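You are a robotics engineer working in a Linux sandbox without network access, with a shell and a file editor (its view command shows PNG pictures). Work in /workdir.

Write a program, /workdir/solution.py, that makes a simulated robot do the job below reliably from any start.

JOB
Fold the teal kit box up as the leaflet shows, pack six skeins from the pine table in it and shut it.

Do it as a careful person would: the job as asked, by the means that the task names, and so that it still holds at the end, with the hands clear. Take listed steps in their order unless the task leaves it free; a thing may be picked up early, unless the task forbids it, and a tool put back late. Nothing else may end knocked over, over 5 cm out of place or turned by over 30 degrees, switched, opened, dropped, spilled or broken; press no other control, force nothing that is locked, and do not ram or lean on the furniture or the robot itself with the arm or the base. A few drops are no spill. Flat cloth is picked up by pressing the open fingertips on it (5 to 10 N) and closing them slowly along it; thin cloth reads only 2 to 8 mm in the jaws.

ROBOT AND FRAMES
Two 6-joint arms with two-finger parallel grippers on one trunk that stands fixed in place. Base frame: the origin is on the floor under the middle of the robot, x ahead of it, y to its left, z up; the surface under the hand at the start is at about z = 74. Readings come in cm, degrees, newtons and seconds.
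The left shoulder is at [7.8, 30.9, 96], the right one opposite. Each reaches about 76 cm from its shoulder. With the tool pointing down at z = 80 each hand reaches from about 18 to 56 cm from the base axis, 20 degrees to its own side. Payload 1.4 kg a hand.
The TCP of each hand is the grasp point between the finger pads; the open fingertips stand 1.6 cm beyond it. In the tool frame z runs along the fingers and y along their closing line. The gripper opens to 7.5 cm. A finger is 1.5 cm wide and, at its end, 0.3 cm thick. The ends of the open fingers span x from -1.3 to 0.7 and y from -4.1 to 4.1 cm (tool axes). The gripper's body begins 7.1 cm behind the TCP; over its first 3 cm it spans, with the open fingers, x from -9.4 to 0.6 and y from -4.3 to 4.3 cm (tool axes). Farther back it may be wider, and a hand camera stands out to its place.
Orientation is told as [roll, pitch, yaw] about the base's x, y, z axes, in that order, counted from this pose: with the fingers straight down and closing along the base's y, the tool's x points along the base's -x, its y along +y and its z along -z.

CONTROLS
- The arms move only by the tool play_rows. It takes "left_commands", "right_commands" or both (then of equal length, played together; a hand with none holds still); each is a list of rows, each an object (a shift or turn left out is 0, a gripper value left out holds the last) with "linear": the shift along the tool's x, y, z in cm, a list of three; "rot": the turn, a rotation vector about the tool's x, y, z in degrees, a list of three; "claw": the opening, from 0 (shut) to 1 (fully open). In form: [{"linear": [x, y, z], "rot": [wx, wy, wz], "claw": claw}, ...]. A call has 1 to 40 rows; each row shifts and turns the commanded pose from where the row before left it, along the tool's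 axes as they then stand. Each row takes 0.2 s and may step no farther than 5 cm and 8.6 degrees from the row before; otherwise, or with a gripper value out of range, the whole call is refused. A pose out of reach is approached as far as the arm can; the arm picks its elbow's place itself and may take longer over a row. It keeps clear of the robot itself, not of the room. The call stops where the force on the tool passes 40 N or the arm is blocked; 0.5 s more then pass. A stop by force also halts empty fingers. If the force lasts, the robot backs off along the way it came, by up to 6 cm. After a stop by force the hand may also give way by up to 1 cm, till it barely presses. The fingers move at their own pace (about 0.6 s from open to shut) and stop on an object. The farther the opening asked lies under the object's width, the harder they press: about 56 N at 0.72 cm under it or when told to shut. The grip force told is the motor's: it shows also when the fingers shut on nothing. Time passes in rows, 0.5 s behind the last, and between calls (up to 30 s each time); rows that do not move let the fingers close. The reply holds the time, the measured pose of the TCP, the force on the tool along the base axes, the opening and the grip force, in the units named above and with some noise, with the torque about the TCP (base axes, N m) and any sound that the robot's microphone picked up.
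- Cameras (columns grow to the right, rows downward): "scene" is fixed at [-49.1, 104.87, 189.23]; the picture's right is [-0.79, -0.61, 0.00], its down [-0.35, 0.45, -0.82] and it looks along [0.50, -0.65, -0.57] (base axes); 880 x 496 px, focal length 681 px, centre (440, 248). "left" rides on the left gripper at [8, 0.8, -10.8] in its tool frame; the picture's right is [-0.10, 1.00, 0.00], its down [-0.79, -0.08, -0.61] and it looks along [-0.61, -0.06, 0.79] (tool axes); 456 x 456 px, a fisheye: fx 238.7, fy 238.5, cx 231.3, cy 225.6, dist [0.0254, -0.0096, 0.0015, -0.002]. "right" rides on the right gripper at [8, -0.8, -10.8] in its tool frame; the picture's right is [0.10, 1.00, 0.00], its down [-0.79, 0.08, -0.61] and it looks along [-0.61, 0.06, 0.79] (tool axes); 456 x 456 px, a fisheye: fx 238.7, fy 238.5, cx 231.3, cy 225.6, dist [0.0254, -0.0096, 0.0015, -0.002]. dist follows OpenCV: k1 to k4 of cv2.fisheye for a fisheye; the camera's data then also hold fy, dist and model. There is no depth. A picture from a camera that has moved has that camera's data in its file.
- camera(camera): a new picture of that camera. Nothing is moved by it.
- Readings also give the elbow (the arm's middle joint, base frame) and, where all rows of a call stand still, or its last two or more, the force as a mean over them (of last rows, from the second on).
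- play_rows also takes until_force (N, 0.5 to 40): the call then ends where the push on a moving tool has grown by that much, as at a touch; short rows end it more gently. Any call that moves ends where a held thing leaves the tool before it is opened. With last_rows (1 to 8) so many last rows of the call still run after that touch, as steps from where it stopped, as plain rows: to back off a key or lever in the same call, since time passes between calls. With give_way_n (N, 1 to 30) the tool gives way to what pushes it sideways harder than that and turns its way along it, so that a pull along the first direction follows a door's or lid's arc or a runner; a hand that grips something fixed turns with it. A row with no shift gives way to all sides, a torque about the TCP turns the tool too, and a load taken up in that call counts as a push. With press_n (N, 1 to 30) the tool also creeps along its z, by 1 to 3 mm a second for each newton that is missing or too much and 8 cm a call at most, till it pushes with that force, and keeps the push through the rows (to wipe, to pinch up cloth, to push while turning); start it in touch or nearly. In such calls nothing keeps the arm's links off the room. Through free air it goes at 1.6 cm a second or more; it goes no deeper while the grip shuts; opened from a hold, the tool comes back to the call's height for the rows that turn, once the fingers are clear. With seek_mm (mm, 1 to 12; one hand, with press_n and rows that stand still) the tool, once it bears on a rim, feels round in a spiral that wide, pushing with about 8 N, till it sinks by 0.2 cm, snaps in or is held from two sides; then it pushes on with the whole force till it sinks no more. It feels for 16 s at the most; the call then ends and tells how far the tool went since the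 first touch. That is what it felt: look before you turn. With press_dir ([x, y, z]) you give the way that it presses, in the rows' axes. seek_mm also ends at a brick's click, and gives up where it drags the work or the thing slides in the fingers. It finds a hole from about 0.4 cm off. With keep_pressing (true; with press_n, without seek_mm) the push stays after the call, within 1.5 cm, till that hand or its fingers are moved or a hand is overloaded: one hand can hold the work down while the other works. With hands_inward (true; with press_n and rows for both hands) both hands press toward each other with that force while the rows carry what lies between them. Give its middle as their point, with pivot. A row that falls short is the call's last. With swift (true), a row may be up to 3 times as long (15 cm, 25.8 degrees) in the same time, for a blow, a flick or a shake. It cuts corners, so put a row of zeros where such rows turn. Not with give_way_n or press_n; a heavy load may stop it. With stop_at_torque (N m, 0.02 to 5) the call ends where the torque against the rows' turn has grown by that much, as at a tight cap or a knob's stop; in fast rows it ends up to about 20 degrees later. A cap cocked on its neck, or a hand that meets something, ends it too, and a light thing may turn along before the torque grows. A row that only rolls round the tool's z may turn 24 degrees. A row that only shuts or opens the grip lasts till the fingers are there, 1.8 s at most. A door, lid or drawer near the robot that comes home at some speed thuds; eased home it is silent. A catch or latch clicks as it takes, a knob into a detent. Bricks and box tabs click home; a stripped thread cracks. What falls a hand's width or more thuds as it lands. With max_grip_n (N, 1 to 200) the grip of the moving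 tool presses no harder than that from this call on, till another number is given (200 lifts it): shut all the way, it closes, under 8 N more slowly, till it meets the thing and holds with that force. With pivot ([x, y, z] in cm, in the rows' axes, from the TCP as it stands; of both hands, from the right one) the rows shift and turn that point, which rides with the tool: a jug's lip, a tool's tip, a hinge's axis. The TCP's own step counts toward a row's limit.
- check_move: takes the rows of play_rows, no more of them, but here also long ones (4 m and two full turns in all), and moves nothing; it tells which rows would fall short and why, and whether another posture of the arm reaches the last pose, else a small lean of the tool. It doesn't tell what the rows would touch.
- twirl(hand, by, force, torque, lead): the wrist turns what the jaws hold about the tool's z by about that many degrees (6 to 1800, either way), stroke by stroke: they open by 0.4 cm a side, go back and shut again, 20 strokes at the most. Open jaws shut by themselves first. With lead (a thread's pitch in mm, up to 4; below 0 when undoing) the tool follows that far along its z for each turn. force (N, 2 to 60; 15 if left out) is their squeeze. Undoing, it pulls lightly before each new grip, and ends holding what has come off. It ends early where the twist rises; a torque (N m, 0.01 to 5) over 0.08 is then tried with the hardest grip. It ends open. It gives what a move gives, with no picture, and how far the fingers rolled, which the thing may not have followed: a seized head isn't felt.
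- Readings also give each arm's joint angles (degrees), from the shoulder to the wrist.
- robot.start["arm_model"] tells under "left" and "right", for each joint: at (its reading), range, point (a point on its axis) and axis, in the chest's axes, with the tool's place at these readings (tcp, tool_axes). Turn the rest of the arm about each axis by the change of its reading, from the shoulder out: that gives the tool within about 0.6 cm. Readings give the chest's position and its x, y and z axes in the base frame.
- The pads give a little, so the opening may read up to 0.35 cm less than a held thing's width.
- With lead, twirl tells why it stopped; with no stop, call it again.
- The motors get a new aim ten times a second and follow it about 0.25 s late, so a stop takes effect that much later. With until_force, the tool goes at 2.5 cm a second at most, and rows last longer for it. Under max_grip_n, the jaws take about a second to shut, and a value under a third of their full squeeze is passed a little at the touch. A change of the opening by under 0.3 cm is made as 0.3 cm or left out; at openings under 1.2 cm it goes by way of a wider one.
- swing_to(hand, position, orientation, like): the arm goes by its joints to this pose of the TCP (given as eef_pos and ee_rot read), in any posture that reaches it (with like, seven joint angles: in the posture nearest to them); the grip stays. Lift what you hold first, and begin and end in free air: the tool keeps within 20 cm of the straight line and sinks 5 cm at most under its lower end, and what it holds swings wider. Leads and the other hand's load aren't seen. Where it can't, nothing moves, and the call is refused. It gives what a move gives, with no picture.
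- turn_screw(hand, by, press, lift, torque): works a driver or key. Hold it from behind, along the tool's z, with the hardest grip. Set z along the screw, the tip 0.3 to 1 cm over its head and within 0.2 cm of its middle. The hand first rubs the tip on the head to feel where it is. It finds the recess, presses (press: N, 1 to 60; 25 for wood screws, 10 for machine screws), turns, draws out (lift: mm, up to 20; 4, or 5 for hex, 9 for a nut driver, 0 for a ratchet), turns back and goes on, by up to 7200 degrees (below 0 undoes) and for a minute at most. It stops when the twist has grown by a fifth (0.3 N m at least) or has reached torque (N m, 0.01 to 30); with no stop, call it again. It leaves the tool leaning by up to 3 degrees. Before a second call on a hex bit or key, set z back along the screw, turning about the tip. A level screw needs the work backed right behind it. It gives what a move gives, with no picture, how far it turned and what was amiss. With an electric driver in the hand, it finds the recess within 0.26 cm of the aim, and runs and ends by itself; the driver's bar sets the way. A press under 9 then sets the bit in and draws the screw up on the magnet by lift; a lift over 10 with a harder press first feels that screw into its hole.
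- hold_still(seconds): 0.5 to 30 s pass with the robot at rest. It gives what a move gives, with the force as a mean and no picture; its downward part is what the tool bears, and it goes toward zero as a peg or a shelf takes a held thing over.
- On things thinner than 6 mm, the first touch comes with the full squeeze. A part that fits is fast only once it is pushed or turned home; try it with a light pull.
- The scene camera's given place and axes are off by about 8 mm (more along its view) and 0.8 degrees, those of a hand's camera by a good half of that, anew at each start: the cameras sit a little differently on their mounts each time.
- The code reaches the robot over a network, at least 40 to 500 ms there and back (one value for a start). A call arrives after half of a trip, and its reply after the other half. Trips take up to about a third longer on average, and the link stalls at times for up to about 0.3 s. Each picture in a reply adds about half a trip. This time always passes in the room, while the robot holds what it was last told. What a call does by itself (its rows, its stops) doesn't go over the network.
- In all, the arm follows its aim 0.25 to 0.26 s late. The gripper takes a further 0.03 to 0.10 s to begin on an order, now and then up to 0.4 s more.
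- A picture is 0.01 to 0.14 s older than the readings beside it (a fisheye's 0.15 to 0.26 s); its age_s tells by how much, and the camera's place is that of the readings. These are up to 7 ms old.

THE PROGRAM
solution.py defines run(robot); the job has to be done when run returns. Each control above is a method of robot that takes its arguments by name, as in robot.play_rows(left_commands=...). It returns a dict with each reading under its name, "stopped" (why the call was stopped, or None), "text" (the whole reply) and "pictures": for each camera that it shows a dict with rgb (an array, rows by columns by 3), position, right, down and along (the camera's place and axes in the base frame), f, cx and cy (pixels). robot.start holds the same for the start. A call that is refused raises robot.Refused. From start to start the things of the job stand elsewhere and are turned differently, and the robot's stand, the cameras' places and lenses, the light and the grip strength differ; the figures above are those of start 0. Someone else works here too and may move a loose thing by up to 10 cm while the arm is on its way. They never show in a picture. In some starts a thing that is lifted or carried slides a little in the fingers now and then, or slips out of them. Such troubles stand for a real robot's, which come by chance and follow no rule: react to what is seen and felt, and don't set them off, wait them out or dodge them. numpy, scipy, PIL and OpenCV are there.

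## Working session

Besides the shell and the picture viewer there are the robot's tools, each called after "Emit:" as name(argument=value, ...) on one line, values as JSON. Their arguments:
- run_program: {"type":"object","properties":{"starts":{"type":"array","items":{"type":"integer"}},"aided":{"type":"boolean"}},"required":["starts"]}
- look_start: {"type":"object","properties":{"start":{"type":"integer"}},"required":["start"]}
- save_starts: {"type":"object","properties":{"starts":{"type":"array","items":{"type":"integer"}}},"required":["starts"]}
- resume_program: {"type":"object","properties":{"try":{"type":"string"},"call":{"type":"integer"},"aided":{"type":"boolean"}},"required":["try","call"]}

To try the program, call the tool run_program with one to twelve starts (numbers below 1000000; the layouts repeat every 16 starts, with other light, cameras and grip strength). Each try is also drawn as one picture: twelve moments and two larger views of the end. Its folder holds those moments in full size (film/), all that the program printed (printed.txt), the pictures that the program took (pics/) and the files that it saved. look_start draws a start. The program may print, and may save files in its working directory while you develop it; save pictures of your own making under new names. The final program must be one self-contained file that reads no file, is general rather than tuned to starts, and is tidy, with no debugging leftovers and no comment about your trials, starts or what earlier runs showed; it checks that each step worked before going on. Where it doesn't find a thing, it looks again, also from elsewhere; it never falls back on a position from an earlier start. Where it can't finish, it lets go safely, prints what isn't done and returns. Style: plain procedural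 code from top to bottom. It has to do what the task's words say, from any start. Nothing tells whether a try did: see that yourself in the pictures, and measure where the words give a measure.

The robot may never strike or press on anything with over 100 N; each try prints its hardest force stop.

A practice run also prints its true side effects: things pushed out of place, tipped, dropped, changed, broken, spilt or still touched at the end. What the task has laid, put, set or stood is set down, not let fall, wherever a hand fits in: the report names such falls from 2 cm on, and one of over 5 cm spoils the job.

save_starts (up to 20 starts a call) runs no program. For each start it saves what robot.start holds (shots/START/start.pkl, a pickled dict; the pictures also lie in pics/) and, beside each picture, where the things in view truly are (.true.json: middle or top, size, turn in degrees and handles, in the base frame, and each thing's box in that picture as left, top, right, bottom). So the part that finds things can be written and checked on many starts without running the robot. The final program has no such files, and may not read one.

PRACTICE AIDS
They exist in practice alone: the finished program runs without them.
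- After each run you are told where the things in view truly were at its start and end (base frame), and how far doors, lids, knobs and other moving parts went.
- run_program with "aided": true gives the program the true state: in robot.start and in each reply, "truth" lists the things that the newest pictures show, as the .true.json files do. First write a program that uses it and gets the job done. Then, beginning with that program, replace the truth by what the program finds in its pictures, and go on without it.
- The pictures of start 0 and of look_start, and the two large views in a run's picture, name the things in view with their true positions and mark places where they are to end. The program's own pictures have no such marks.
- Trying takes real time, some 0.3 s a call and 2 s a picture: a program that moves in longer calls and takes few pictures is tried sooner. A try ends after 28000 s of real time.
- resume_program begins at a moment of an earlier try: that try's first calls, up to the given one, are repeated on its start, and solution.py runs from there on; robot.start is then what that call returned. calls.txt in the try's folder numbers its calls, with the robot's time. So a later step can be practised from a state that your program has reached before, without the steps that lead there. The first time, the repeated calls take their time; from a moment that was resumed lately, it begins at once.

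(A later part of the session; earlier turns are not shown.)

```bash
cd /workdir; cat src/a_geometry.py src/b_card.py src/c_vision.py src/t_flat.py
```

```text
"""Fold the teal kit box as its leaflet shows, pack six skeins in it and shut it.

Lengths are in cm, angles in degrees and forces in N. A hand is named by its side s: 1 is the left one, -1 the right one.
Box axes: the origin is on the table under the middle of the floor panel, x runs toward the lid and y to the left.
"""
from types import SimpleNamespace

import cv2
import numpy as np
from scipy.ndimage import map_coordinates
from scipy.optimize import least_squares
from scipy.spatial.transform import Rotation

TABLE = 74.0
HAND = {1: 'left', -1: 'right'}
X, Y, Z = np.eye(3)

S = SimpleNamespace()   # what the program knows of the robot and of the box; begin() fills it


class GiveUp(Exception):
    """The job can't go on; the text tells why."""


# ------------------------------------------------------------------ frames

def sind(a):
    return np.sin(np.radians(a))


def cosd(a):
    return np.cos(np.radians(a))


def unit(v):
    return v / np.maximum(np.linalg.norm(v, axis=-1, keepdims=True), 1e-9)


def rot(vector):
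    """The matrix of a rotation vector."""
    return cv2.Rodrigues(np.radians(np.array(vector, float)))[0]


def rotvec(R):
    return Rotation.from_matrix(R).as_rotvec(degrees=True)


def frame(R=np.eye(3), p=(0, 0, 0)):
    T = np.eye(4)
    T[:3, :3], T[:3, 3] = R, p
    return T


def nudge(v):
    """The frame of a shift v[:3] and a turn v[3:]."""
    return frame(rot(v[3:6]), v[:3])


def hinge(vector, point):
    """The frame of a turn about a point."""
    R = rot(vector)
    return frame(R, point - R @ point)


def on_table(x, y, heading=0.):
    return frame(rot(Z * heading), [x, y, TABLE])


def heading_of(T):
    return np.degrees(np.arctan2(T[1, 0], T[0, 0]))


def inv(T):
    return frame(T[:3, :3].T, -T[:3, :3].T @ T[:3, 3])


def apply(T, points):
    return np.asarray(points, float) @ T[:3, :3].T + T[:3, 3]


def blend(A, B, share):
    turn = rotvec(A[:3, :3].T @ B[:3, :3])
    return frame(A[:3, :3] @ rot(turn * share), A[:3, 3] + (B[:3, 3] - A[:3, 3]) * share)


# ------------------------------------------------------------------ arms

DOWN = np.diag([-1., 1., -1.])
TIP = frame(p=[0, 0, 1.6])          # from the TCP to the point between the fingertips
JOINTS = [0, 1, 3, 4, 5, 6]         # the readings that are real joints


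def arm_model(start, s):
    model = start['arm_model'][HAND[s]]
    chest = frame(np.array(start['chest axes']).T, start['chest position'])
    tool = frame(Rotation.from_matrix(np.array(model['tool_axes']).T).as_matrix(), model['tcp'])
    return SimpleNamespace(at=np.array(model['at'])[JOINTS], range=np.array(model['range'])[JOINTS], tool=chest @ tool,
                           point=apply(chest, np.array(model['point'])[JOINTS]),
                           axis=unit(np.array(model['axis'])[JOINTS] @ chest[:3, :3].T))


def chain(s, q):
    """The pose of the TCP at these joint angles, and a point on each joint's axis, and the axes."""
    arm, T, points, axes = S.arm[s], np.eye(4), [], []
    for axis, point, angle in zip(arm.axis, arm.point, q - arm.at):
        points.append(apply(T, point))
        axes.append(T[:3, :3] @ axis)
        T = T @ hinge(axis * angle, point)
    return T @ arm.tool, np.array(points), np.array(axes)


def joints_for(s, goal):
    """The joint angles for a pose of the TCP, and by about how many degrees that pose is out of reach."""
    def flat(v):
        return complex(v[2], v[0])

    T0, p, a = S.straight[s]
    wrist0 = np.array([p[4, 0], p[5, 1], p[5, 2]])
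    wrist = apply(goal @ inv(T0), wrist0) - p[0]
    turn = np.degrees(np.arctan2(wrist[1], wrist[0]))
    pitch, yaw, roll = Rotation.from_matrix(rot(-Z * turn) @ goal[:3, :3] @ T0[:3, :3].T).as_euler('YZX', degrees=True)
    upper, fore = flat(p[2] - p[1]), flat(p[3] - p[2])
    span = complex(wrist[2], np.hypot(*wrist[:2])) - flat(p[1] - p[0]) - flat(wrist0 - p[3]) * np.exp(1j * np.radians(pitch))
    cosine = (abs(span) ** 2 - abs(upper) ** 2 - abs(fore) ** 2) / (2 * abs(upper) * abs(fore))
    bend = np.arccos(np.clip(cosine, -1, 1)) - np.angle(fore / upper)
    lean, bend = np.degrees([np.angle(span / (upper + fore * np.exp(1j * bend))), bend])
    q = np.array([turn * a[0, 2], lean, 90 + bend, pitch - lean - bend, 90 + yaw * a[4, 2], roll * a[5, 0]])
    held = np.clip(q, *S.arm[s].range.T)
    return held, np.abs(q - held).max() + 10 * max(0, abs(span) - abs(upper) - abs(fore))


def read_pose(reply, s):
    turn = Rotation.from_euler('xyz', reply[HAND[s] + '_ee_rot'], degrees=True).as_matrix()
    return frame(turn @ DOWN, reply[HAND[s] + '_eef_pos'])


# ------------------------------------------------------------------ the card

CARD = 0.25


def panel_table():
    """For each panel: its parent, a point on its crease, the way from the crease into it, and its outline when flat."""
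    def whole(*half):
        return list(half) + [(x, -y) for x, y in half[::-1]]

    table = {'floor': (None, None, None, whole((-6.9, 9.65), (6.9, 9.65))),
             'front': ('floor', (-6.9, 0), (-1, 0), whole((-11.6, 9.65), (-6.9, 9.65))),
             'rim': ('front', (-11.6, 0), (-1, 0), whole((-12.3, 9.35), (-11.6, 9.35))),
             'inner': ('rim', (-12.3, 0), (-1, 0), whole((-16.75, 3.65), (-17, 3.8), (-17, 6.8), (-16.75, 6.95), (-16.75, 9.2), (-12.3, 9.35))),
             'back': ('floor', (6.9, 0), (1, 0), whole((6.9, 9.65), (11.6, 9.65))),
             'lid': ('back', (11.6, 0), (1, 0), whole((11.6, 9.3), (24.4, 9.3))),
             'flap': ('lid', (24.4, 0), (1, 0), whole((24.4, 8.7), (28.2, 7.6)))}
    for s in HAND:
        for name, parent, at, way, outline in (
                ('side', 'floor', (0, 9.65), (0, 1), [(-6.55, 14.35), (6.55, 14.35), (6.55, 9.65), (-6.55, 9.65)]),
                ('front ear', ('side', s), (-6.55, 0), (-1, 0), [(-12.4, 13.2), (-10.8, 14.2), (-6.55, 14.2), (-6.55, 9.95), (-12.4, 9.95)]),
                ('back ear', ('side', s), (6.55, 0), (1, 0), [(6.55, 14.2), (10.3, 14.2), (11.9, 13.2), (11.9, 9.95), (6.55, 9.95)]),
                ('wing', 'lid', (0, 9.3), (0, 1), [(12.3, 9.3), (12.3, 9.8), (13.6, 11.4), (16.4, 13.1), (22.3, 13.1), (23.8, 9.7), (23.8, 9.3)])):
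            table[name, s] = (parent, (at[0], s * at[1]), (way[0], s * way[1]), [(x, s * y) for x, y in outline][::s])
    return table


PANELS = panel_table()
INDEX = {name: k for k, name in enumerate(PANELS)}


def cell(points):
    """Row and column of points of the flat blank in BLANK."""
    return tuple(np.clip(np.rint((np.moveaxis(np.asarray(points)[..., :2], -1, 0) + 32) * 20), 0, 1279).astype(int))


def draw_blank():
    """A map of the flat blank that holds each panel's index, and -1 off the card."""
    blank = np.full((1280, 1280), -1, np.int16)
    for name, panel in PANELS.items():
        cv2.fillPoly(blank, [np.column_stack(cell(panel[3])[::-1]).astype(np.int32)], INDEX[name])
    return blank


BLANK = draw_blank()


def sample_edges():
    """Points along the panels' outlines: their panel, place, outward normal, and whether the card is cut there."""
    rows = []
    for name, panel in PANELS.items():
        outline = np.array(panel[3])
        for a, b in zip(outline, np.roll(outline, -1, 0)):
            length = np.linalg.norm(b - a)
            normal = np.array([a[1] - b[1], b[0] - a[0]]) / length
            count = int(length / .7) if length > 1 else 0
            rows += [[INDEX[name], *(a + (b - a) * (k + .7) / (count + .4)), 0, *normal, 0] for k in range(count)]
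    rows = np.array(rows)
    return SimpleNamespace(panel=rows[:, 0].astype(int), point=rows[:, 1:4], normal=rows[:, 4:7],
                           cut=BLANK[cell(rows[:, 1:4] + .12 * rows[:, 4:7])] < 0)


def sample_faces():
    """Points spread over the panels."""
    grid = np.array([(x, y, CARD / 2) for x in np.arange(-16, 28, 1.35) for y in np.linspace(-13.4, 13.4, 19)])
    grid = grid[BLANK[cell(grid)] >= 0]
    return SimpleNamespace(panel=BLANK[cell(grid)], point=grid)


EDGES, FACES = sample_edges(), sample_faces()


def panel_frames(angles):
    """For each panel the frame that takes points of the flat blank to where they are with the creases at these angles."""
    frames = [np.eye(4)]
    for name, (parent, at, way, _) in list(PANELS.items())[1:]:
        fold = hinge(np.array([way[1], -way[0], 0]) * angles.get(name, 0), np.array([*at, CARD / 2]))
        frames.append(frames[INDEX[parent]] @ fold)
    return np.array(frames)


def placed(frames, panels, points, shift=1):
    """Where points of the flat blank (or directions, with shift 0) are on the folded card."""
    return np.einsum('nij,nj->ni', frames[panels, :3, :3], points) + shift * frames[panels, :3, 3]


def carried_by(crease):
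    """The indices of the panels that turn with a crease."""
    names = [crease]
    for name, panel in PANELS.items():
        if panel[0] in names:
            names.append(name)
    return [INDEX[name] for name in names]


def card_distance(frames, eye, targets, own=None):
    """How far from the eye the rays toward the targets meet the card, apart from each target's own panel."""
    starts = np.einsum('pji,pj->pi', frames[:, :3, :3], eye - frames[:, :3, 3])
    ways = np.einsum('pji,nj->npi', frames[:, :3, :3], unit(targets - eye))
    far = (CARD / 2 - starts[:, 2]) / (ways[..., 2] + 1e-9)
    panels = np.arange(len(frames))
    hit = (far > 0) & (BLANK[cell(starts + ways * far[..., None])] == panels)
    if own is not None:
        hit &= own[:, None] != panels
    return np.where(hit, far, np.inf).min(1)


# ------------------------------------------------------------------ pictures

def make_view(picture):
    """A picture with what the searches need of it: how teal it is, and where it shows card, wood, skeins or other things."""
    rgb = cv2.GaussianBlur(picture['rgb'].astype(np.float32), (0, 0), .6)
    red, green, blue = np.moveaxis(rgb, -1, 0)
    level = rgb.mean(-1) + 12
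    teal = (green + blue) / 2 - red
    card = (teal > .33 * level) & (np.abs(blue - green) < .45 * teal + 4)
    wood = (red - blue > .4 * level) & (green - blue > .35 * (red - blue)) & (red > .95 * green)
    other = cv2.morphologyEx((~card & ~wood).astype(np.uint8), cv2.MORPH_OPEN, cv2.getStructuringElement(cv2.MORPH_ELLIPSE, (7, 7)))
    axes = np.array([picture['right'], picture['down'], picture['along']]).T
    return SimpleNamespace(teal=teal, level=level, card=card, wood=wood, other=cv2.dilate(other, np.ones((3, 3))) > 0,
                           pink=(red - green > .6 * level) & (blue - green > .08 * level),
                           pose=frame(Rotation.from_matrix(axes).as_matrix(), picture['position']), dist=picture['dist'],
                           focal=np.array([picture['f'], picture['fy']]), centre=np.array([picture['cx'], picture['cy']]))


def distortion(view, angle):
    return 1 + sum(k * angle ** (2 * n + 2) for n, k in enumerate(view.dist))


def pixels(view, camera, points):
    """Where a camera with this frame shows the points."""
    p = apply(inv(camera), points)
    off = np.hypot(p[..., 0], p[..., 1]) + 1e-9
    angle = np.minimum(np.arctan2(off, p[..., 2]), 1.5)
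    return p[..., :2] * (angle * distortion(view, angle) / off)[..., None] * view.focal + view.centre


def rays(view, camera, uv):
    xy = (uv - view.centre) / view.focal
    angle = bent = np.linalg.norm(xy, axis=-1) + 1e-9
    for _ in range(5):
        angle = bent / distortion(view, angle)
    return np.concatenate([xy * (np.sin(angle) / bent)[..., None], np.cos(angle)[..., None]], -1) @ camera[:3, :3].T


def lookup(image, uv, order=0, outside=0):
    return map_coordinates(image, [uv[..., 1], uv[..., 0]], order=order, cval=outside)


def expected_edges(view, camera, angles, panels=None):
    """The points where a camera (in box axes) should see a teal face end, with their pixels and the way out in the picture."""
    pick = slice(None) if panels is None else np.isin(EDGES.panel, panels)
    panel, point, cut = EDGES.panel[pick], EDGES.point[pick].copy(), EDGES.cut[pick]
    frames, eye = panel_frames(angles), camera[:3, 3]
    out, up = placed(frames, panel, EDGES.normal[pick], 0), frames[panel, :3, 2]
    top = np.sum((eye - placed(frames, panel, point)) * up, 1) > CARD / 2
    point[:, 2] = CARD * top
    place = placed(frames, panel, point)
    far = np.linalg.norm(place - eye, axis=1)
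    across = unit(np.cross(np.cross(out, up), place - eye))
    across *= np.sign(np.sum(across * out, 1))[:, None]
    cut_width = np.maximum(np.sum(across * up, 1) * np.where(top, -CARD, CARD), 0)
    pixel = far / view.focal[0]
    hidden = card_distance(frames, eye, place - .1 * out, panel) < far - .3
    backed = np.isfinite(card_distance(frames, eye, place + across * (cut_width + 2.5 * pixel)[:, None], panel))
    uv = pixels(view, camera, place)
    along = unit(pixels(view, camera, place + .05 * np.cross(out, up)) - uv)
    way = np.column_stack([along[:, 1], -along[:, 0]])
    way *= np.sign(np.sum((pixels(view, camera, place + .05 * across) - uv) * way, 1))[:, None]
    use = ~hidden & (~backed | cut & (cut_width > .7 * pixel)) & np.all((uv > 4) & (uv < len(view.teal) - 5), 1)
    return SimpleNamespace(panel=panel[use], point=point[use], uv=uv[use], way=way[use], backed=backed[use])


def find_edges(view, edges, span):
    """How far out from each expected point the teal ends, within span pixels, and how clearly (0 for not at all, up to 1)."""
    steps = np.arange(-span - 3, span + 3.1, .5)
    uv = edges.uv[:, None] + edges.way[:, None] * steps[:, None]
    teal = lookup(view.teal, uv, 1)
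    fall = teal[:, 4:-8] - teal[:, 8:-4]
    clear = fall / np.maximum(teal[:, 1:-11], 12) * lookup(view.card, uv[:, 1:-11])
    clear *= ~lookup(view.other, uv[:, 12:], outside=1) & (edges.backed[:, None] | ~lookup(view.card, uv[:, 12:]))
    peak = np.pad((fall[:, 1:-1] >= fall[:, :-2]) & (fall[:, 1:-1] > fall[:, 2:]), ((0, 0), (1, 1)))
    clear = np.clip(clear * peak / np.where(edges.backed, .5, .9)[:, None], 0, 1)
    best = np.argmax(clear / (1 + (steps[6:-6] / span) ** 2), 1)
    rows = np.arange(len(best))
    before, at, after = (fall[rows, np.clip(best + k, 0, fall.shape[1] - 1)] for k in (-1, 0, 1))
    return steps[best + 6] + .25 * (before - after) / np.minimum(before - 2 * at + after, -1e-6), clear[rows, best]


def fit_card(view, camera, angles, doubt, free=(), spans=(6, 4, 2.5, 2.5)):
    """Fit the card to a picture.

    camera is the first guess of the camera in box axes, angles that of the creases, of which the free ones may change.
    doubt tells how far off the guess may be: the box by a shift and a turn, then the camera by a shift and a turn.
    """
    prior = np.r_[doubt[0], doubt[0], doubt[1], [doubt[2]] * 3, [doubt[3]] * 3, [10.] * len(free)]

    def unpack(v):
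        box = frame(rot(Z * v[2]), [v[0], v[1], 0])
        return box, inv(box) @ camera @ nudge(v[3:9]), {**angles, **{n: angles.get(n, 0) + d for n, d in zip(free, v[9:])}}

    def offsets(v):
        _, eye, creases = unpack(v)
        uv = pixels(view, eye, placed(panel_frames(creases), edges.panel, edges.point))
        return np.sum((uv - edges.uv) * edges.way, 1)

    v = np.zeros(len(prior))
    for span in spans:
        edges = expected_edges(view, *unpack(v)[1:])
        found, clear = find_edges(view, edges, span)
        slopes = np.column_stack([offsets(v + step) * 100 for step in np.eye(len(v)) / 100])
        weight, change = (clear > .35) * clear * np.where(edges.backed, .4, 1) / max(1, span / 4) ** 2, np.zeros(len(v))
        for width in span * np.array([1, .6, .4, .3, .25]):
            share = weight / (1 + ((found - slopes @ change) / width) ** 2) ** 2
            firmness = slopes.T @ (slopes * share[:, None]) + np.diag(prior ** -2.)
            change = np.linalg.solve(firmness, slopes.T @ (share * found) - v / prior ** 2)
        v = v + change
    box, eye, creases = unpack(v)
    matched = (clear > .35) & (np.abs(found - slopes @ change) < 1.2)
    seen = ~lookup(view.other, edges.uv + 3 * edges.way) & ~lookup(view.other, edges.uv - 3 * edges.way)
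    spread = np.sqrt(np.diag(np.linalg.inv(firmness)))
    return SimpleNamespace(box=box, camera=eye, angles=creases, matched=matched.sum(), share=(matched & seen).sum() / max(seen.sum(), 1),
                           spread=spread[:3], unsure=dict(zip(free, spread[9:])),
                           marks=placed(panel_frames(creases), edges.panel, edges.point)[matched & ~edges.backed],
                           uv=(edges.uv + edges.way * found[:, None])[matched & ~edges.backed], way=edges.way[matched & ~edges.backed])


def search_box(view, camera, angles, shift, turn):
    """The move of the box along the table, within these bounds, that best puts card on teal and its surroundings on wood."""
    frames, eye = panel_frames(angles), camera[:3, 3]
    inside = placed(frames, FACES.panel, FACES.point)[::2]
    grid = np.array([(x, y, 0) for x in np.arange(-24, 36, 2.) for y in np.arange(-22, 23, 2.)])
    clear = np.isinf(card_distance(frames, eye, grid))
    near = np.linalg.norm(grid[:, None, :2] - inside[:, :2], axis=2).min(1) < 5
    points, signs = np.r_[inside, grid[clear & near]], np.r_[np.ones(len(inside)), -np.ones(np.sum(clear & near))]
    evidence = view.card.astype(np.float32) - view.wood
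    best = np.zeros(3)
    for reach, step, swing, stride in ((shift, 1.5, turn, 6), (1.5, .5, 6, 2)):
        shifts = best[:2] + np.mgrid[-reach:reach + .01:step, -reach:reach + .01:step].reshape(2, -1).T
        tries = []
        for angle in best[2] + np.arange(-swing, swing + 1, stride):
            moved = (points @ rot(Z * angle).T)[None] + np.pad(shifts, ((0, 0), (0, 1)))[:, None]
            scores = lookup(evidence, pixels(view, camera, moved)) @ signs
            tries.append((scores.max(), *shifts[scores.argmax()], angle))
        best = np.array(max(tries)[1:])
    return frame(rot(Z * best[2]), [best[0], best[1], 0])


def crease_score(view, camera, angles, panels):
    """How well some panels of the card, with the creases at these angles, agree with a picture."""
    clear = find_edges(view, expected_edges(view, camera, angles, panels), 2)[1]
    pick = np.isin(FACES.panel, panels)
    faces = pixels(view, camera, placed(panel_frames(angles), FACES.panel[pick], FACES.point[pick]))
    return np.sum(clear[clear > .35]) - 2 * lookup(view.wood, faces).sum()

import pickle,sys,time
exec(''.join(open(f'/workdir/src/{f}').read() for f in ('a_geometry.py','b_card.py','c_vision.py')))
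def draw(view,pic,camera,angles,k=2):
    im=cv2.resize(pic['rgb'],None,fx=k,fy=k,interpolation=cv2.INTER_CUBIC).copy()
    e=expected_edges(view,camera,angles); f,c=find_edges(view,e,2.5)
    for uv,b,ff,cc in zip(e.uv,e.backed,f,c):
        cv2.circle(im,tuple(np.int32((uv+.5)*k*16-8)),24,(255,0,0) if cc<.35 or abs(ff)>1.2 else (255,255,0) if b else (0,255,0),-1,cv2.LINE_AA,4)
    return im
if __name__=='__main__':
  out={}
  for k in (0,2,5,10,13,14):
    d=pickle.load(open(f'/workdir/runs/054_start{k}/shots.pkl','rb'))['shots']
    x,y,z,a,_=d[0]['tbox']; B=on_table(x,y,a); rows=[]; t=time.time()
    for i,s in enumerate(d[:28]):
        v=make_view(s['pic'])
        if i%14==0:
            B0=on_table(39,0); M=search_box(v,inv(B0)@v.pose,{},18,48); Bs=B0@M; print('search',Bs[:2,3].round(1),round(heading_of(Bs)),'true',x,y,a)
        f=fit_card(v,inv(Bs)@v.pose,{},(.01,.01,2,4),spans=(30,20,12,8,5,3,2.5,2.5))
        e=((pixels(v,f.camera,f.marks)-f.uv)*f.way).sum(1)
        rows.append(f'{f.matched}/{f.share:.2f}/{e.mean():.2f}/{e.std():.2f}')
        out[k,i]=(f,v,s)
    print(k,round(time.time()-t,1),' '.join(rows))
  pickle.dump({k:(f,SimpleNamespace(pose=v.pose,dist=v.dist,focal=v.focal,centre=v.centre),{n:x for n,x in s.items() if n!='pic'}) for k,(f,v,s) in out.items()},open('/workdir/tmp/flat.pkl','wb'))
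  cv2.imwrite('/workdir/tmp/v.png',np.hstack([draw(out[k][1],out[k][2]['pic'],out[k][0].camera,{}) for k in ((0,3),(13,18))])[:,:,::-1])
```

```bash
cd /workdir; cat dev/mk.sh; cat dev/base.py dev/motion2.py
```

```text
#!/bin/bash
cd /workdir/dev; cat base.py model.py motion2.py "$@" > ../solution.py; python3 -m py_compile ../solution.py
import pickle, time
import numpy as np
import cv2
from scipy.spatial.transform import Rotation as Rot

HANDS = ('left', 'right')
DOWN = np.diag([-1., 1., -1.])
TABLE = 74.0
S = {}          # run state


def rot(axis, deg):
    axis = np.asarray(axis, float)
    return Rot.from_rotvec(axis / np.linalg.norm(axis) * deg, degrees=True).as_matrix()


def Rx(a): return rot([1, 0, 0], a)
def Ry(a): return rot([0, 1, 0], a)
def Rz(a): return rot([0, 0, 1], a)


def frame(R=np.eye(3), p=(0, 0, 0)):
    T = np.eye(4)
    T[:3, :3] = R
    T[:3, 3] = p
    return T


def inv(T):
    return frame(T[:3, :3].T, -T[:3, :3].T @ T[:3, 3])


def apply(T, p):
    return np.asarray(p, float) @ T[:3, :3].T + T[:3, 3]


def rotvec(R):
    return Rot.from_matrix(R).as_rotvec(degrees=True)


def from_rotvec(v):
    return Rot.from_rotvec(v, degrees=True).as_matrix()


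def read_pose(r, h):
    return frame(Rot.from_euler('xyz', r[h + '_ee_rot'], degrees=True).as_matrix() @ DOWN, r[h + '_eef_pos'])


def joints(r, h):
    return np.array(r[h + '_joint angles'], float)[[0, 1, 3, 4, 5, 6]]


def arm_of(start, h):
    m = start['arm_model'][h]
    k = [0, 1, 3, 4, 5, 6]
    chest = frame(np.array(start['chest axes']).T, start['chest position'])
    axes = np.array(m['axis'])[k] @ chest[:3, :3].T
    return dict(at=np.array(m['at'])[k], range=np.array(m['range'])[k], point=apply(chest, np.array(m['point'])[k]),
                axis=axes / np.linalg.norm(axes, axis=1)[:, None],
                tool=chest @ frame(Rot.from_matrix(np.array(m['tool_axes']).T).as_matrix(), m['tcp']))


def fk(arm, q, full=False):
    T = np.eye(4)
    pts, axs, Ts = [], [], []
    for a, p, d in zip(arm['axis'], arm['point'], np.radians(np.asarray(q) - arm['at'])):
        pts.append(apply(T, p))
        axs.append(T[:3, :3] @ a)
        R = cv2.Rodrigues(a * d)[0]
        T = T @ frame(R, p - R @ p)
        Ts.append(T)
    T = T @ arm['tool']
    return (T, np.array(pts), np.array(axs)) if full else T


def jacobian(arm, q):
    T, pts, axs = fk(arm, q, True)
    return T, np.vstack([np.cross(axs, T[:3, 3] - pts).T, axs.T])


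def ik(arm, goal, q=None, steps=0):
    """Joint angles for a pose of the TCP, and by how many degrees (or cm of reach) they miss the arm's range."""
    if 'zero' not in arm:
        arm['zero'] = fk(arm, [0, 0, 90, 0, 90, 0], True)
    T0, p, a = arm['zero']
    wrist0 = np.array([p[4, 0], p[5, 1], p[5, 2]])
    wrist = apply(goal @ inv(T0), wrist0) - p[0]
    turn = np.degrees(np.arctan2(wrist[1], wrist[0]))
    R = Rz(-turn) @ goal[:3, :3] @ T0[:3, :3].T
    pitch, yaw, roll = Rot.from_matrix(R).as_euler('YZX', degrees=True)
    flat = lambda v: complex(v[2], v[0])
    upper, fore = flat(p[2] - p[1]), flat(p[3] - p[2])
    span = complex(wrist[2], np.hypot(*wrist[:2])) - flat(p[1] - p[0]) - flat(wrist0 - p[3]) * np.exp(1j * np.radians(pitch))
    bend = np.arccos(np.clip((abs(span)**2 - abs(upper)**2 - abs(fore)**2) / (2 * abs(upper) * abs(fore)), -1, 1)) - np.angle(fore / upper)
    lean = np.degrees(np.angle(span / (upper + fore * np.exp(1j * bend))))
    bend = np.degrees(bend)
    q = np.array([turn * a[0, 2], lean, 90 + bend, pitch - lean - bend, 90 + yaw * a[4, 2], roll * a[5, 0]])
    held = np.clip(q, *arm['range'].T)
    return held, np.abs(q - held).max() + max(0, abs(span) - abs(upper) - abs(fore)) * 10


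def blend(A, B, s):
    return frame(A[:3, :3] @ from_rotvec(rotvec(A[:3, :3].T @ B[:3, :3]) * s), A[:3, 3] + (B[:3, 3] - A[:3, 3]) * s)


def cam_frame(pic):
    return frame(Rot.from_matrix(np.array([pic['right'], pic['down'], pic['along']]).T).as_matrix(), pic['position'])


def project(pic, P):
    """Pixels of points given in the camera's axes."""
    P = np.asarray(P, float)
    if 'dist' not in pic:
        return P[..., :2] / P[..., 2:] * pic['f'] + [pic['cx'], pic['cy']]
    r = np.hypot(P[..., 0], P[..., 1]) + 1e-9
    t = np.arctan2(r, P[..., 2])
    k = pic['dist']
    td = t * (1 + k[0] * t**2 + k[1] * t**4 + k[2] * t**6 + k[3] * t**8)
    return P[..., :2] * (td / r)[..., None] * [pic['f'], pic['fy']] + [pic['cx'], pic['cy']]


def rays(pic, uv):
    """Unit rays in the camera's axes."""
    uv = np.asarray(uv, float)
    xy = (uv - [pic['cx'], pic['cy']]) / [pic['f'], pic.get('fy', pic['f'])]
    if 'dist' not in pic:
        d = np.concatenate([xy, np.ones_like(xy[..., :1])], -1)
        return d / np.linalg.norm(d, axis=-1, keepdims=True)
    td = np.linalg.norm(xy, axis=-1) + 1e-9
    k, t = pic['dist'], td.copy()
    for _ in range(6):
        t = td / (1 + k[0] * t**2 + k[1] * t**4 + k[2] * t**6 + k[3] * t**8)
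    return np.concatenate([xy * (np.sin(t) / td)[..., None], np.cos(t)[..., None]], -1)

TIP = np.array([0, 0, 1.6])
CAL7 = {'left': ([-0.09, 0.69, -0.17, -0.1, 0.57, -1.6], [0.43, 0.06, 0.09, 0.54, -0.6, -0.65]),
        'right': ([-1.28, 1.05, -0.26, 0.96, -1.45, -2.67], [0.04, 0.05, -0.05, -0.37, 0.0, -0.13])}
NAMES = {'right side': 'sideR', 'left side': 'sideL', 'right front ear': 'fearR', 'left front ear': 'fearL', 'right back ear': 'bearR',
         'left back ear': 'bearL', 'front wall': 'front', 'wall top': 'rim', 'inner wall': 'inner', 'back wall': 'back', 'lid': 'lid',
         'lid flap': 'flap', 'left lid wing': 'wingL', 'right lid wing': 'wingR'}


def log(*a):
    with open('/dev/null' if S.get('dry') else 'log.txt', 'a') as f:
        print(*[np.round(x, 2).tolist() if isinstance(x, (np.ndarray, float)) else x for x in a], file=None if S.get('dry') else f)


def begin(robot):
    r = robot.start
    S.update(robot=robot, r=r, cmd={h: read_pose(r, h) for h in HANDS}, shots=[], calls=0, ang={})
    if 'arm_model' in r:
        S['arm'] = {h: arm_of(r, h) for h in HANDS}
    else:
        S['arm'] = pickle.load(open('/workdir/runs/003_start7/shots.pkl', 'rb'))['arm']
    S['off'] = {h: np.array(CAL7[h][0]) for h in HANDS}
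    S.update(aim={}, q={}, slack={})
    resync()
    S['box'] = frame(Rz(1.75), [38.8, 3.0, 74.0])
    S['stage'] = ''
    if r['time'] > 0:
        import glob
        for f in sorted(glob.glob('/workdir/runs/*/state_*.pkl'))[::-1]:
            d = pickle.load(open(f, 'rb'))
            if abs(d['r']['time'] - r['time']) < 1.5 and np.allclose(d['r']['left_eef_pos'], r['left_eef_pos'], atol=.1) and np.allclose(d['r']['right_eef_pos'], r['right_eef_pos'], atol=.1):
                S.update(d); log('resumed', f); break
        else:
            log('NO STATE')
    truth(r)


def mark(tag):
    S['stage'] = tag
    if S.get('dry'): return log('MARK', tag, S['calls'])
    log('MARK', tag, 'call', S['calls'], 'time', S['r']['time'])
    pickle.dump({k: v for k, v in S.items() if k not in ('robot', 'shots')}, open(f'state_{tag}.pkl', 'wb'))


def truth(r):
    seen = {}
    for t in r.get('truth', []):
        if t['name'] == 'teal kit box':
            S['tbox'] = t['centre'] + [t['yaw'] + 90, t['tilt']]
        elif t['name'][13:] in NAMES:
            seen[NAMES[t['name'][13:]]] = t['now']
    for t in r.get('truth', []):
        for n, d in (('lid', 11.1), ('lid flap', 19.4)):
            if t['name'] == 'teal kit box ' + n and 'back' not in seen and 'tbox' in S and abs(seen.get('lid', S['ang'].get('lid', 0))) < 400:
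                p = apply(inv(frame(Rz(S['tbox'][3]), [S['tbox'][0], S['tbox'][1], 74])), t['centre'])
                F = panel_frames(dict(S['ang'], **seen, back=0))[NAMES[n]]; c = apply(F, [6.9 + d, 0, .125])
                seen['back'] = np.degrees(np.angle(complex(p[0] - 6.9, p[2] - .125) / complex(c[0] - 6.9, c[2] - .125)))
    S['ang'].update(seen)
    S['seen'] = seen
    return seen


def rebox():
    if S.get('dry'): return
    x, y, z, a, tilt = S['tbox']
    S['box'] = frame(Rz(a), [x, y, 74])


def true_pose(h):
    q, arm = joints(S['r'], h), S['arm'][h]
    return read_pose(S['r'], h) @ inv(fk(arm, q)) @ fk(arm, q + S['off'][h])


def tip(h):
    return apply(inv(S['box']) @ true_pose(h), TIP + [0, S['aim'][h]['y'], 0])


def say(tag='', hands=HANDS):
    if S.get('dry'): return
    r = S['r']
    log(f"{S['calls']}", tag, *[f"{h[0]} {' '.join('%.2f' % v for v in tip(h))} F{' '.join('%.1f' % v for v in felt(h))} o{r[h + '_opening']:.1f}" for h in hands],
        'box', *S.get('tbox'), '|', ' '.join(f'{k}={v:.0f}' for k, v in sorted(S['ang'].items()) if abs(v) > .6 and k in S['seen']))


STIFF = np.array([80., 80, 80, 10, 10, 10])
DRAG = np.array([.2, .65, .45, .3, .33, .3])


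def at(p, head=0., lean=0., spin=0., gap=0., finger=0, push=(0, 0, 0), R=None, tilt=0.):
    """Waypoint in box axes: a fingertip at p, fingers leaning by `lean` toward `head`, jaws `gap` apart, pushing with `push` N."""
    R = Rz(head) @ Ry(-lean) @ Rz(spin) @ DOWN @ Ry(tilt) if R is None else R
    B = S['box']
    return dict(T=B @ frame(R, p) @ frame(p=[0, -finger * gap / 2, 0]), gap=gap, y=finger * gap / 2, push=B[:3, :3] @ np.array(push, float))


def between(a, b, s):
    return {k: blend(a[k], b[k], s) if k == 'T' else a[k] + (b[k] - a[k]) * s for k in a}


def command_for(h, w):
    arm = S['arm'][h]
    q, e = ik(arm, w['T'] @ frame(p=-TIP), S['q'][h])
    if e > .3 and S.get('said') != S['calls']:
        S['said'] = S['calls']; log('UNREACHABLE', S['calls'] + 1, h, apply(inv(S['box']), w['T'][:3, 3]), q.round(), e)
    S['slack'][h] = np.clip(S['slack'][h] + (q - S['q'][h]) * 2, -DRAG, DRAG)
    S['q'][h] = q
    _, pts, axs = fk(arm, q, True)
    torque = np.cross(axs, apply(w['T'], [0, w['y'], 0]) - pts) @ w['push'] / 100
    S.setdefault('qc', {})[h] = q + np.degrees(torque / STIFF)
    return fk(arm, q - S['off'][h] + S['slack'][h] + np.degrees(torque / STIFF))


def play(paths, **opts):
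    n = max(len(p) for p in paths.values())
    steps, worst, aims = [], {}, dict(S['aim'])
    last = dict(S['cmd'])
    for k in range(n):
        ws = {h: p[min(k, len(p) - 1)] for h, p in paths.items()}
        G = {h: command_for(h, w) for h, w in ws.items()}
        if S.get('dry'):
            for key, v in clearance({**S['q'], **S['qc']}, {h: ws.get(h, S['aim'][h])['gap'] for h in HANDS}).items():
                worst[key] = min(worst.get(key, v), v)
        m = max(int(max(np.linalg.norm(rotvec(last[h][:3, :3].T @ G[h][:3, :3])) / 8.4, np.linalg.norm(last[h][:3, 3] - G[h][:3, 3]) / 4.8)) + 1 for h in G)
        steps += [{h: (blend(last[h], G[h], (i + 1) / m), ws[h]) for h in G} for i in range(m)]
        last = G
    bad = [f'{k} {v[0]:.1f} {v[1]}' for k, v in worst.items() if v[0] < (4.5 if k == 'hands' else 4.5 if k[0] == 'p' else -4)]
    if bad: log('TIGHT', S['calls'] + 1, *bad)
    i = 0
    while i < len(steps):
        args = {h + '_commands': [] for h in paths}
        for step in steps[i:i + 40]:
            for h, (G, w) in step.items():
                D = inv(S['cmd'][h]) @ G
                args[h + '_commands'].append({'linear': D[:3, 3].tolist(), 'rot': rotvec(D[:3, :3]).tolist(), 'claw': float(np.clip(w['gap'] / 7.5, 0, 1))})
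                S['cmd'][h], S['aim'][h] = G, w
        r = S['r'] = S['robot'].play_rows(**args, **opts)
        S['calls'] += 1
        truth(r)
        extra = [l for l in r['text'].split('\n') if not l.startswith(('time', 'left_', 'right_', 'chest', 'left joints', 'right joints', 'stops so', 'stopped in'))]
        if any(extra): log('TEXT', extra)
        if r['stopped'] or 'out of reach' in r['text']:
            log('STOPPED', r['stopped'])
            resync([h for h in HANDS if r['stopped'] or h + ' hand out of reach' in r['text']])
            if 'out of reach' in r['text']: raise SystemExit
            if 'held thing' in r['stopped']:
                i += int(r['stopped'].split('row ')[1].split()[0])
                rest = steps[min(i, len(steps) - 1):]
                lead = {h: aims[h] for h in HANDS if h not in paths}
                return play({**{h: [st[h][1] for st in rest] for h in paths}, **{h: [w] for h, w in lead.items()}}, **opts)
            break
        i += 40
    return r


def resync(hands=HANDS):
    for h in hands:
        S['cmd'][h] = read_pose(S['r'], h)
        S['q'][h] = joints(S['r'], h) + S['off'][h]
        S['slack'][h] = np.zeros(6)
        S['aim'][h] = dict(T=true_pose(h) @ frame(p=TIP), gap=S['aim'].get(h, {}).get('gap', S['r'][h + '_opening']), y=0., push=np.zeros(3))


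def move(left=None, right=None, speed=15., **opts):
    goals = {h: (g if isinstance(g, list) else [g]) for h, g in (('left', left), ('right', right)) if g is not None}
    paths = {h: [] for h in goals}
    now = {h: S['aim'][h] for h in goals}
    for k in range(max(len(g) for g in goals.values())):
        to = {h: g[min(k, len(g) - 1)] for h, g in goals.items()}
        n = 1
        for h in goals:
            D = inv(now[h]['T']) @ to[h]['T']
            n = max(n, np.linalg.norm(D[:3, 3]) / (speed * .2), np.linalg.norm(rotvec(D[:3, :3])) / min(7.5, speed * .8),
                    np.linalg.norm(now[h]['push'] - to[h]['push']) / 5, abs(now[h]['gap'] - to[h]['gap']) / 2.5)
        n = int(np.ceil(n))
        for h in goals:
            paths[h] += [between(now[h], to[h], (i + 1) / n) for i in range(n)]
        now = to
    return play(paths, **opts)


def felt(h):
    """Force that the fingertip exerts, from the joints' give (box axes)."""
    arm = S['arm'][h]
    q = ik(arm, read_pose(S['r'], h), joints(S['r'], h))[0]
    give = ik(arm, S['cmd'][h], q)[0] - q
    T, pts, axs = fk(arm, q, True)
    J = np.cross(axs, apply(T, TIP + [0, S['aim'][h]['y'], 0]) - pts) / 100
    A = np.degrees(J / STIFF[:, None]) / DRAG[:, None]
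    return S['box'][:3, :3].T @ np.linalg.lstsq(A, (give - S['slack'][h] * .7) / DRAG, rcond=None)[0]


def shot(cam, tag=''):
    if S.get('dry'): S['calls'] += 1; return
    r = S['robot'].camera(camera=cam)
    S['calls'] += 1
    pic = r['pictures'][cam]
    truth(r)
    S['shots'].append(dict(cam=cam, tag=tag, pic=pic, truth=r.get('truth'), ang=dict(S['ang']), tbox=S.get('tbox'),
                           r={k: v for k, v in S['r'].items() if k not in ('pictures', 'truth')}, cmd=dict(S['cmd'])))
    pickle.dump(dict(shots=S['shots'], arm=S.get('arm')), open('shots.pkl', 'wb'))
    return pic
```

```bash
cd /workdir; cat dev/f1.py dev/f2.py dev/f4.py dev/e7.py dev/e8.py
```

```text
HAND = {1: 'left', -1: 'right'}
def sind(a): return np.sin(np.radians(a))
def cosd(a): return np.cos(np.radians(a))
def go(s, ws, **k): return move(**{HAND[s]: ws}, **k)
def mat(s, p, head=0., lean=0., spin=0., gap=0., finger=0, push=(0, 0, 0), tilt=0.):
    """As at(), told for the left hand and mirrored for the right."""
    m = np.array([1, s, 1])
    return at(np.array(p) * m, head * s, lean, spin * s, gap, finger * s, np.array(push) * m, tilt=tilt)
def park(s): go(s, mat(s, [-4, 22, 16], -90, 10, 90, 7.5))
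def hold(s, x, y, force=22, head=-90, lean=30, spin=90, brace=(0, 0)):
    w = lambda z, f=0, k=0: mat(s, [x, y, z], head, lean, spin, push=(k * brace[0], k * brace[1], -f))
    go(s, w(10)); go(s, [w(1), w(-.2, 3), w(-.2, force), w(-.2, force, 1)], speed=8)
    S['hold' + HAND[s]] = [w(-.2), w(10)]
def unhold(s): go(s, S['hold' + HAND[s]])

def fold_side(s, top=160):
    H = [HAND[s]]
    t = lambda p, lean, f=(0, 0, 0): mat(s, p, -90, lean, 90, 7.5, 1, f)
    arc = lambda a, r=4.7: np.array([0, 9.65 + r * cosd(a), r * sind(a)])
    z0 = np.array([0, -.3, -.42])
    go(s, [t([0, 15.5, 8], 8), t([0, 15.5, 1.5], 8)])
    go(s, [t([0, 15.2, -.4], 8, [0, 0, -2]), t(arc(0) + z0, 8, [0, -2, -2]), t(arc(0) + z0, 8, [0, -9, -1])], speed=5); say('edge', H)
    go(s, [t(arc(5) + z0, 8, [0, -10, 2.5]), t(arc(24) + z0, 8, [0, -10, 2.5])], speed=8); say('lift', H)
    go(s, [t(arc(10) + z0, 8, [0, -4, 1]), t([0, 15.5, .5], 20), t([0, 15.5, 0], 40)]); say('rest', H)
    go(s, [t([0, 15.2, -.4], 40, [0, 0, -1.5]), t([0, 13.3, -.4], 40, [0, -4, -1])], speed=5); say('under', H)
    f = lambda a, n, u: [0, -(n * cosd(a) + u * sind(a)), -n * sind(a) + u * cosd(a)]
    w = lambda a, r, n, u: t(arc(a, r) + [0, 0, -.3], 40, f(a, n, u))
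    go(s, [w(20, 4.3, 4, 3.5), w(35, 4.1, 3, 4), w(50, 3.7, 2, 4)] + [w(a, 3.7, 0, 4) for a in np.linspace(65, 132, 6)], speed=8); say('135', H)
    go(s, [w(140, 3.7, 0, 8), w(148, 3.7, 0, 11), w(top, 3.7, 0, 11)], speed=5); say('top', H); wait(4); say('top', H); wait(6); say('top', H)
    go(s, [w(a, 3.7, 0, 0) for a in (top - 20, top - 40, 70)] + [t([0, 13, 9], 20)], speed=10); say('free', H)


def wait(n):
    S['r'] = S['robot'].hold_still(seconds=n); truth(S['r']); S['calls'] += 1

def fold_ear(s, e, top, first=40):
    """e = -1 front, +1 back."""
    H = [HAND[s]]
    def w(a, gap=0., z=2.5, off=0.):
        d = np.array([e * cosd(a), -sind(a), 0]); n = np.array([-e * sind(a), -cosd(a), 0])
        return mat(s, np.array([e * 6.55, 9.75, z]) + 3.2 * d - off * n, 0, 0, np.degrees(np.arctan2(d[1], d[0])), gap)
    a0 = first if e < 0 else 0
    if e < 0:
        o = lambda z, x=-10.3, y=14, gap=7.5: mat(s, [x, y, z], 0, 0, a0 - 180, gap, -1)
        go(s, [o(8), o(2.5)]); say('down', H)
        go(s, [o(2.5, -9.8, 10.8, 4), w(a0, .6)], speed=5)
    else:
        go(s, [w(a0, 5.5, 8, .8), w(a0, 5.5, 2.5, .8)]); say('down', H)
        go(s, w(a0, .6), speed=5)
    grip(s, 0); say('pinch', H)
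    go(s, [w(a) for a in np.linspace(a0, top, 10)], speed=8); wait(6); say('top', H)
    go(s, [w(a) for a in np.linspace(top, top * .6, 5)], speed=8)
    go(s, [w(top * .6, 3), w(top * .6, 3, 8)], speed=10); say('free', H)

def lift_front(s, y=3):
    H = [HAND[s]]
    t = lambda x, z, f=(0, 0), lean=8, gap=7.5: mat(s, [x, y, z], 0, lean, -90, gap, -1, [f[0], 0, f[1]], np.interp(z, [4, 8], [0, -10]))
    go(s, [t(-13, 8), t(-14, 2.5), t(-17.6, 1.5)]); shot(H[0], 'edge')
    go(s, [t(-17.4, -.3, (0, -4)), t(-16.6, -.3, (2, -4)), t(-16.6, -.3, (8, -2))], speed=5); say('edge', H)
    def w(a, n, u=3):
        return t(-6.9 - 9.6 * cosd(a), 9.6 * sind(a) - .3, (n * cosd(a) + u * sind(a), u * cosd(a) - n * sind(a)), gap=np.interp(a, [30, 60], [7.5, 3]))
    for a, n, u in ((12, 8, 1.5), (25, 8, 2.5), (40, 8, 2.5), (55, 7, 2.5), (70, 6, 2.5), (90, 5, 2.5)):
        go(s, [w(a - 7, n, u), w(a, n, u)], speed=8); say(a, H)
    shot(H[0], 'up')
    wait(4)
    go(s, [w(75, 0, 0), t(-13, 8, gap=3), t(-13, 13, gap=3)]); say('free', H)

def roll_front(s, y=3):
    H = [HAND[s]]
    t = lambda x, z, f=(0, 0), gap=4.5, lean=0: mat(s, [x, y, z], 0, lean, -90, gap, 1, [f[0], 0, f[1]], -10)
    go(s, [t(-14.3, 11, gap=0), t(-14.3, 5.5, gap=0)])
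    go(s, [t(-12, 6.6, (1.5, 0), 0), t(-9.5, 7.8, (2, 0), 2), t(-7, 8.2, (2, 0), 4.5)], speed=8); say('push', H)
    w = lambda a, u=4.5, gap=4.5, r=3.7: t(-6.7 + r * sind(a), 4.8 + r * cosd(a), (u * cosd(a), -u * sind(a)), gap)
    for a in (20, 45, 70, 90):
        go(s, [w(a - 10), w(a)], speed=6); say(a, H)
    shot(H[0], 'flat'); shot(HAND[-s], 'flat'); mark('half')
    go(s, t(-3.1, 3.6, (0, -4), 4.6), speed=6); say('down', H)
    go(s, t(-3.6, 2.4, (0, -4), 3.6), speed=6); say('down', H); shot(H[0], 'down')
    go(s, t(-4.0, 1.3, (0, -2), 3.1), speed=6); say('down', H)
    go(s, [t(-5.0, 1.3, (0, 0), 2.1), t(-6.5, 1.3, (0, 0), 0)], speed=3, max_grip_n=40); wait(2); say('shut', H); shot(H[0], 'shut')
    go(s, t(-5.0, 1.3, (0, 0), 3.1), speed=3); wait(1); say('open', H)
    go(s, t(-5.0, 12, (0, 0), 3.1)); say('free', H); shot(H[0], 'free')

def grip(s, gap, force=200):
    S['r'] = S['robot'].play_rows(**{HAND[s] + '_commands': [{'claw': gap / 7.5}]}, max_grip_n=force); truth(S['r']); S['calls'] += 1
    S['aim'][HAND[s]] = dict(S['aim'][HAND[s]], gap=gap)

def turned(w, axis, deg, about, push=None):
    B = S['box']; R = rot(axis, deg); c = np.array(about, float)
    return dict(w, T=B @ frame(R, c - R @ c) @ inv(B) @ w['T'], push=w['push'] if push is None else B[:3, :3] @ np.array(push, float))

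def tip_forward(s, top=45):
    H = [HAND[s]]
    w = lambda z, gap: mat(s, [1, 9.85, z], 0, 0, 0, gap, tilt=20)
    go(s, [w(8, 4), w(1.8, 4)]); grip(s, 0); say('pinch', H)
    p = w(1.8, 0)
    for a in np.linspace(0, top, 4)[1:]:
        go(s, [turned(p, [0, 1, 0], -b, [-6.9, 0, 0], [0, 0, -min(b / 3, 6)]) for b in (a - 8, a)], speed=8); say(a, H)
    wait(5); say('top', H); shot(HAND[-s]); shot('scene')
    go(s, [turned(p, [0, 1, 0], -b, [-6.9, 0, 0]) for b in np.linspace(top, 0, 6)], speed=8); say('back', H)
    grip(s, 4); go(s, w(8, 4)); say('free', H); shot(HAND[-s])

def push_front(s, y=3):
    H = [HAND[s]]
    t = lambda x, z, f=(0, 0), lean=8, gap=3: mat(s, [x, y, z], 0, lean, -90, gap, -1, [f[0], 0, f[1]], np.interp(z, [2, 6], [0, -10]))
    def w(a, n, u=3, r=9.6):
        return t(-6.9 - r * cosd(a), r * sind(a) - 2, (n * cosd(a) + u * sind(a), u * cosd(a) - n * sind(a)))
    go(s, [t(-16.4, 6, lean=4), t(-16.4, 2.3, lean=4)])
    for a, n, u in ((30, 3, 1), (45, 3, 2.5), (60, 2, 2.5), (75, 1, 2.5), (90, 0, 3)):
        go(s, [w(a - 7, n, u), w(a, n, u)], speed=8); say(a, H)
    wait(4); shot(H[0], 'up')
    go(s, [w(75, 0, 0), t(-13, 8), t(-12, 13)]); say('free', H)

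def crease_rim(s, y=2, top=118):
    H = [HAND[s]]
    def w(front, way, gap=0., f=(0, 0), r=3.2):
        return mat(s, [-6.9 - 4.7 * cosd(front) - r * cosd(way), y, .13 + 4.7 * sind(front) + r * sind(way)], 0, 90 - way, -90, gap, 0, [f[0], 0, f[1]])
    t = lambda x, z: mat(s, [x, y, z], 0, 0, -90, 7.5, -1)
    go(s, [t(-14.3, 12), t(-14.3, 6.2)]); go(s, [t(-13, 6.2), w(65, 85, 3)], speed=6); grip(s, 0); say('pinch', H)
    go(s, [w(55, 90, 0, (0, -3)), w(35, 95, 0, (0, -5))], speed=8); say('', H)
    go(s, [w(8, 100, 0, (0, -6)), w(5, top, 0, (0, -6))], speed=8); say('', H); wait(5); shot(HAND[-s])
    go(s, [w(25, top), w(55, 115)], speed=8); say('', H)
    grip(s, 4); go(s, [w(55, 110, 4, r=5), mat(s, [-9, y, 11], 0, 0, -90, 4)]); say('free', H); shot(HAND[-s])

def roll_front(s, y=3):
    H = [HAND[s]]
    t = lambda x, z, f=(0, 0), gap=4.5, lean=0: mat(s, [x, y, z], 0, lean, -90, gap, 1, [f[0], 0, f[1]], -10)
    def w(front, way, u, gap=4.5, r=3.9):
        return t(-6.9 - 4.7 * cosd(front) - r * cosd(way) - .3 * sind(way), .13 + 4.7 * sind(front) + r * sind(way) - .1 * cosd(way), (u * sind(way), u * cosd(way)), gap)
    go(s, [t(-12, 11, gap=2), t(-12, 7, gap=2)])
    for a in ((55, 115, 1), (70, 138, 2), (82, 160, 3), (86, 180, 3.5)):
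        go(s, w(*a), speed=6); say(a, H)
    shot(H[0], 'flat'); shot(HAND[-s], 'flat'); mark('half')
    go(s, t(-3.1, 3.6, (0, -4), 4.3), speed=6); say('down', H)
    go(s, t(-3.6, 2.4, (0, -4), 3.5), speed=6); say('down', H); shot(H[0], 'down')
    go(s, t(-4.0, 1.3, (0, -2), 3.1), speed=6); say('down', H)
    go(s, [t(-5.0, 1.3, (0, 0), 2.1), t(-6.3, 1.3, (0, 0), .7)], speed=3); grip(s, 0); wait(2); say('shut', H); shot(H[0], 'shut')
    go(s, t(-5.0, 1.3, (0, 0), 3.1), speed=3); wait(1); say('open', H)
    go(s, t(-5.0, 12, (0, 0), 3.1)); say('free', H); shot(H[0], 'free')

def lift_front(s, y=3):
    H = [HAND[s]]
    a0 = S['ang'].get('front', 21)
    t = lambda x, z, f=(0, 0), lean=0, gap=3: mat(s, [x, y, z], 0, lean, -90, gap, -1, [f[0], 0, f[1]], np.interp(z, [2, 6], [0, -10]))
    e = lambda a, n, u, r=9.85: t(-6.9 - r * cosd(a), r * sind(a) - 1.7, (n, u))
    go(s, [t(-17.4, 6), t(-17.4, 9.85 * sind(a0) - 1.7)])
    go(s, [e(a0, 0, 0), e(a0 + 2, 3, 2)], speed=5); say('edge', H)
    for a, n, u in ((35, 3, 3), (50, 3, 2), (65, 3, 1), (80, 3, 0), (92, 3, 0)):
        go(s, [e(a - 7, n, u), e(a, n, u)], speed=8); say(a, H)
    wait(4)
    go(s, [e(70, 0, 0), t(-14.3, 7)]); say('free', H)

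def roll_virgin(s, y=3):
    H = [HAND[s]]
    t = lambda x, z, f=(0, 0), gap=4.5, lean=0, finger=1: mat(s, [x, y, z], 0, lean, -90, gap, finger, [f[0], 0, f[1]], -10)
    w = lambda a, n, u, gap=0., r=3.9: t(-6.9 + r * sind(a) - .3 * cosd(a), 4.83 + r * cosd(a) + .1 * sind(a), (n * cosd(a) - u * sind(a), -n * sind(a) - u * cosd(a)), gap)
    go(s, [t(-14.3, 10, gap=3, finger=-1), t(-14.3, 10, gap=0), t(-14.3, 10, gap=0), t(-14.3, 6.1, gap=0)])
    go(s, [t(-12.4, 6.6, gap=0), t(-10, 8.1, (1.5, 0), 0), w(0, 2.5, 0)], speed=8); say('up', H)
    for a, n, u, g in ((20, 6, 2, 0), (45, 6, 2, 2), (70, 6, 1, 4.3), (90, 6, 0, 4.6)):
        go(s, w(a, n, u, g), speed=6); say(a, H)
    shot(H[0], 'flat'); mark('half')
    go(s, t(-7.3, 3.6, (0, -6), 4.1, 0, -1), speed=6); say('down', H)
    go(s, t(-7.3, 2.6, (0, -6), 3.8, 0, -1), speed=6); say('down', H)
    go(s, t(-7.25, 1.6, (0, -4), 3.4, 0, -1), speed=6); say('down', H); shot(H[0], 'down')
    go(s, t(-7.25, 1.3, (0, -2), 2.5, 0, -1), speed=6); say('down', H)
    go(s, [t(-7.1, 1.3, (0, 0), 1.2, 0, -1)], speed=3); say('down', H); grip(s, 0); wait(2); say('shut', H); shot(H[0], 'shut'); mark('shut')
    go(s, t(-5.0, 1.3, (0, 0), 3.1), speed=3); wait(1); say('open', H)
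    go(s, t(-5.0, 12, (0, 0), 3.1)); say('free', H); shot(H[0], 'free')

def run(robot):
    begin(robot)
    hold(1, 0, 4); fold_side(-1); unhold(1); park(1)
    hold(-1, 0, 3); fold_side(1); shot('left'); unhold(-1); rebox(); mark('sides')
    hold(-1, 4.5, 4, 15); fold_ear(1, -1, 149); unhold(-1); park(-1)
    hold(1, 4.5, 4, 15); fold_ear(-1, -1, 152); shot('right'); unhold(1); park(-1); rebox(); mark('ears')
    tip_forward(1); rebox(); mark('tipped')
    hold(1, 4, 4.4, 30, -130, 28, 98)
    lift_front(-1, 4); mark('front')
    roll_virgin(-1, 4); mark('rolled')

def run(robot):
    begin(robot)
    s = -1; H = ['right']; y = 5.5
    t = lambda x, z, f=(0, 0), gap=0., lean=0, finger=0: mat(s, [x, y, z], 0, lean, -90, gap, finger, [f[0], 0, f[1]], -10)
    go(s, t(-6.55, 2.2, (0, 4)), speed=3); wait(1); say('lift', H); mark('lifted')
    for f in (5, 12, 20):
        go(s, t(-6.55, 2.0, (0, -f)), speed=3); say(f, H)
    grip(s, 0, 15); say('light', H)
    go(s, t(-6.55, 1.8, (0, -20)), speed=3); wait(1); say('push', H)
    go(s, t(-6.55, 1.8), speed=3)
    go(s, t(-6.55, 1.8, gap=3), speed=3); wait(1); say('open', H)
    go(s, t(-6.55, 10, gap=3)); say('free', H); shot('right'); shot('left'); mark('locked')
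```

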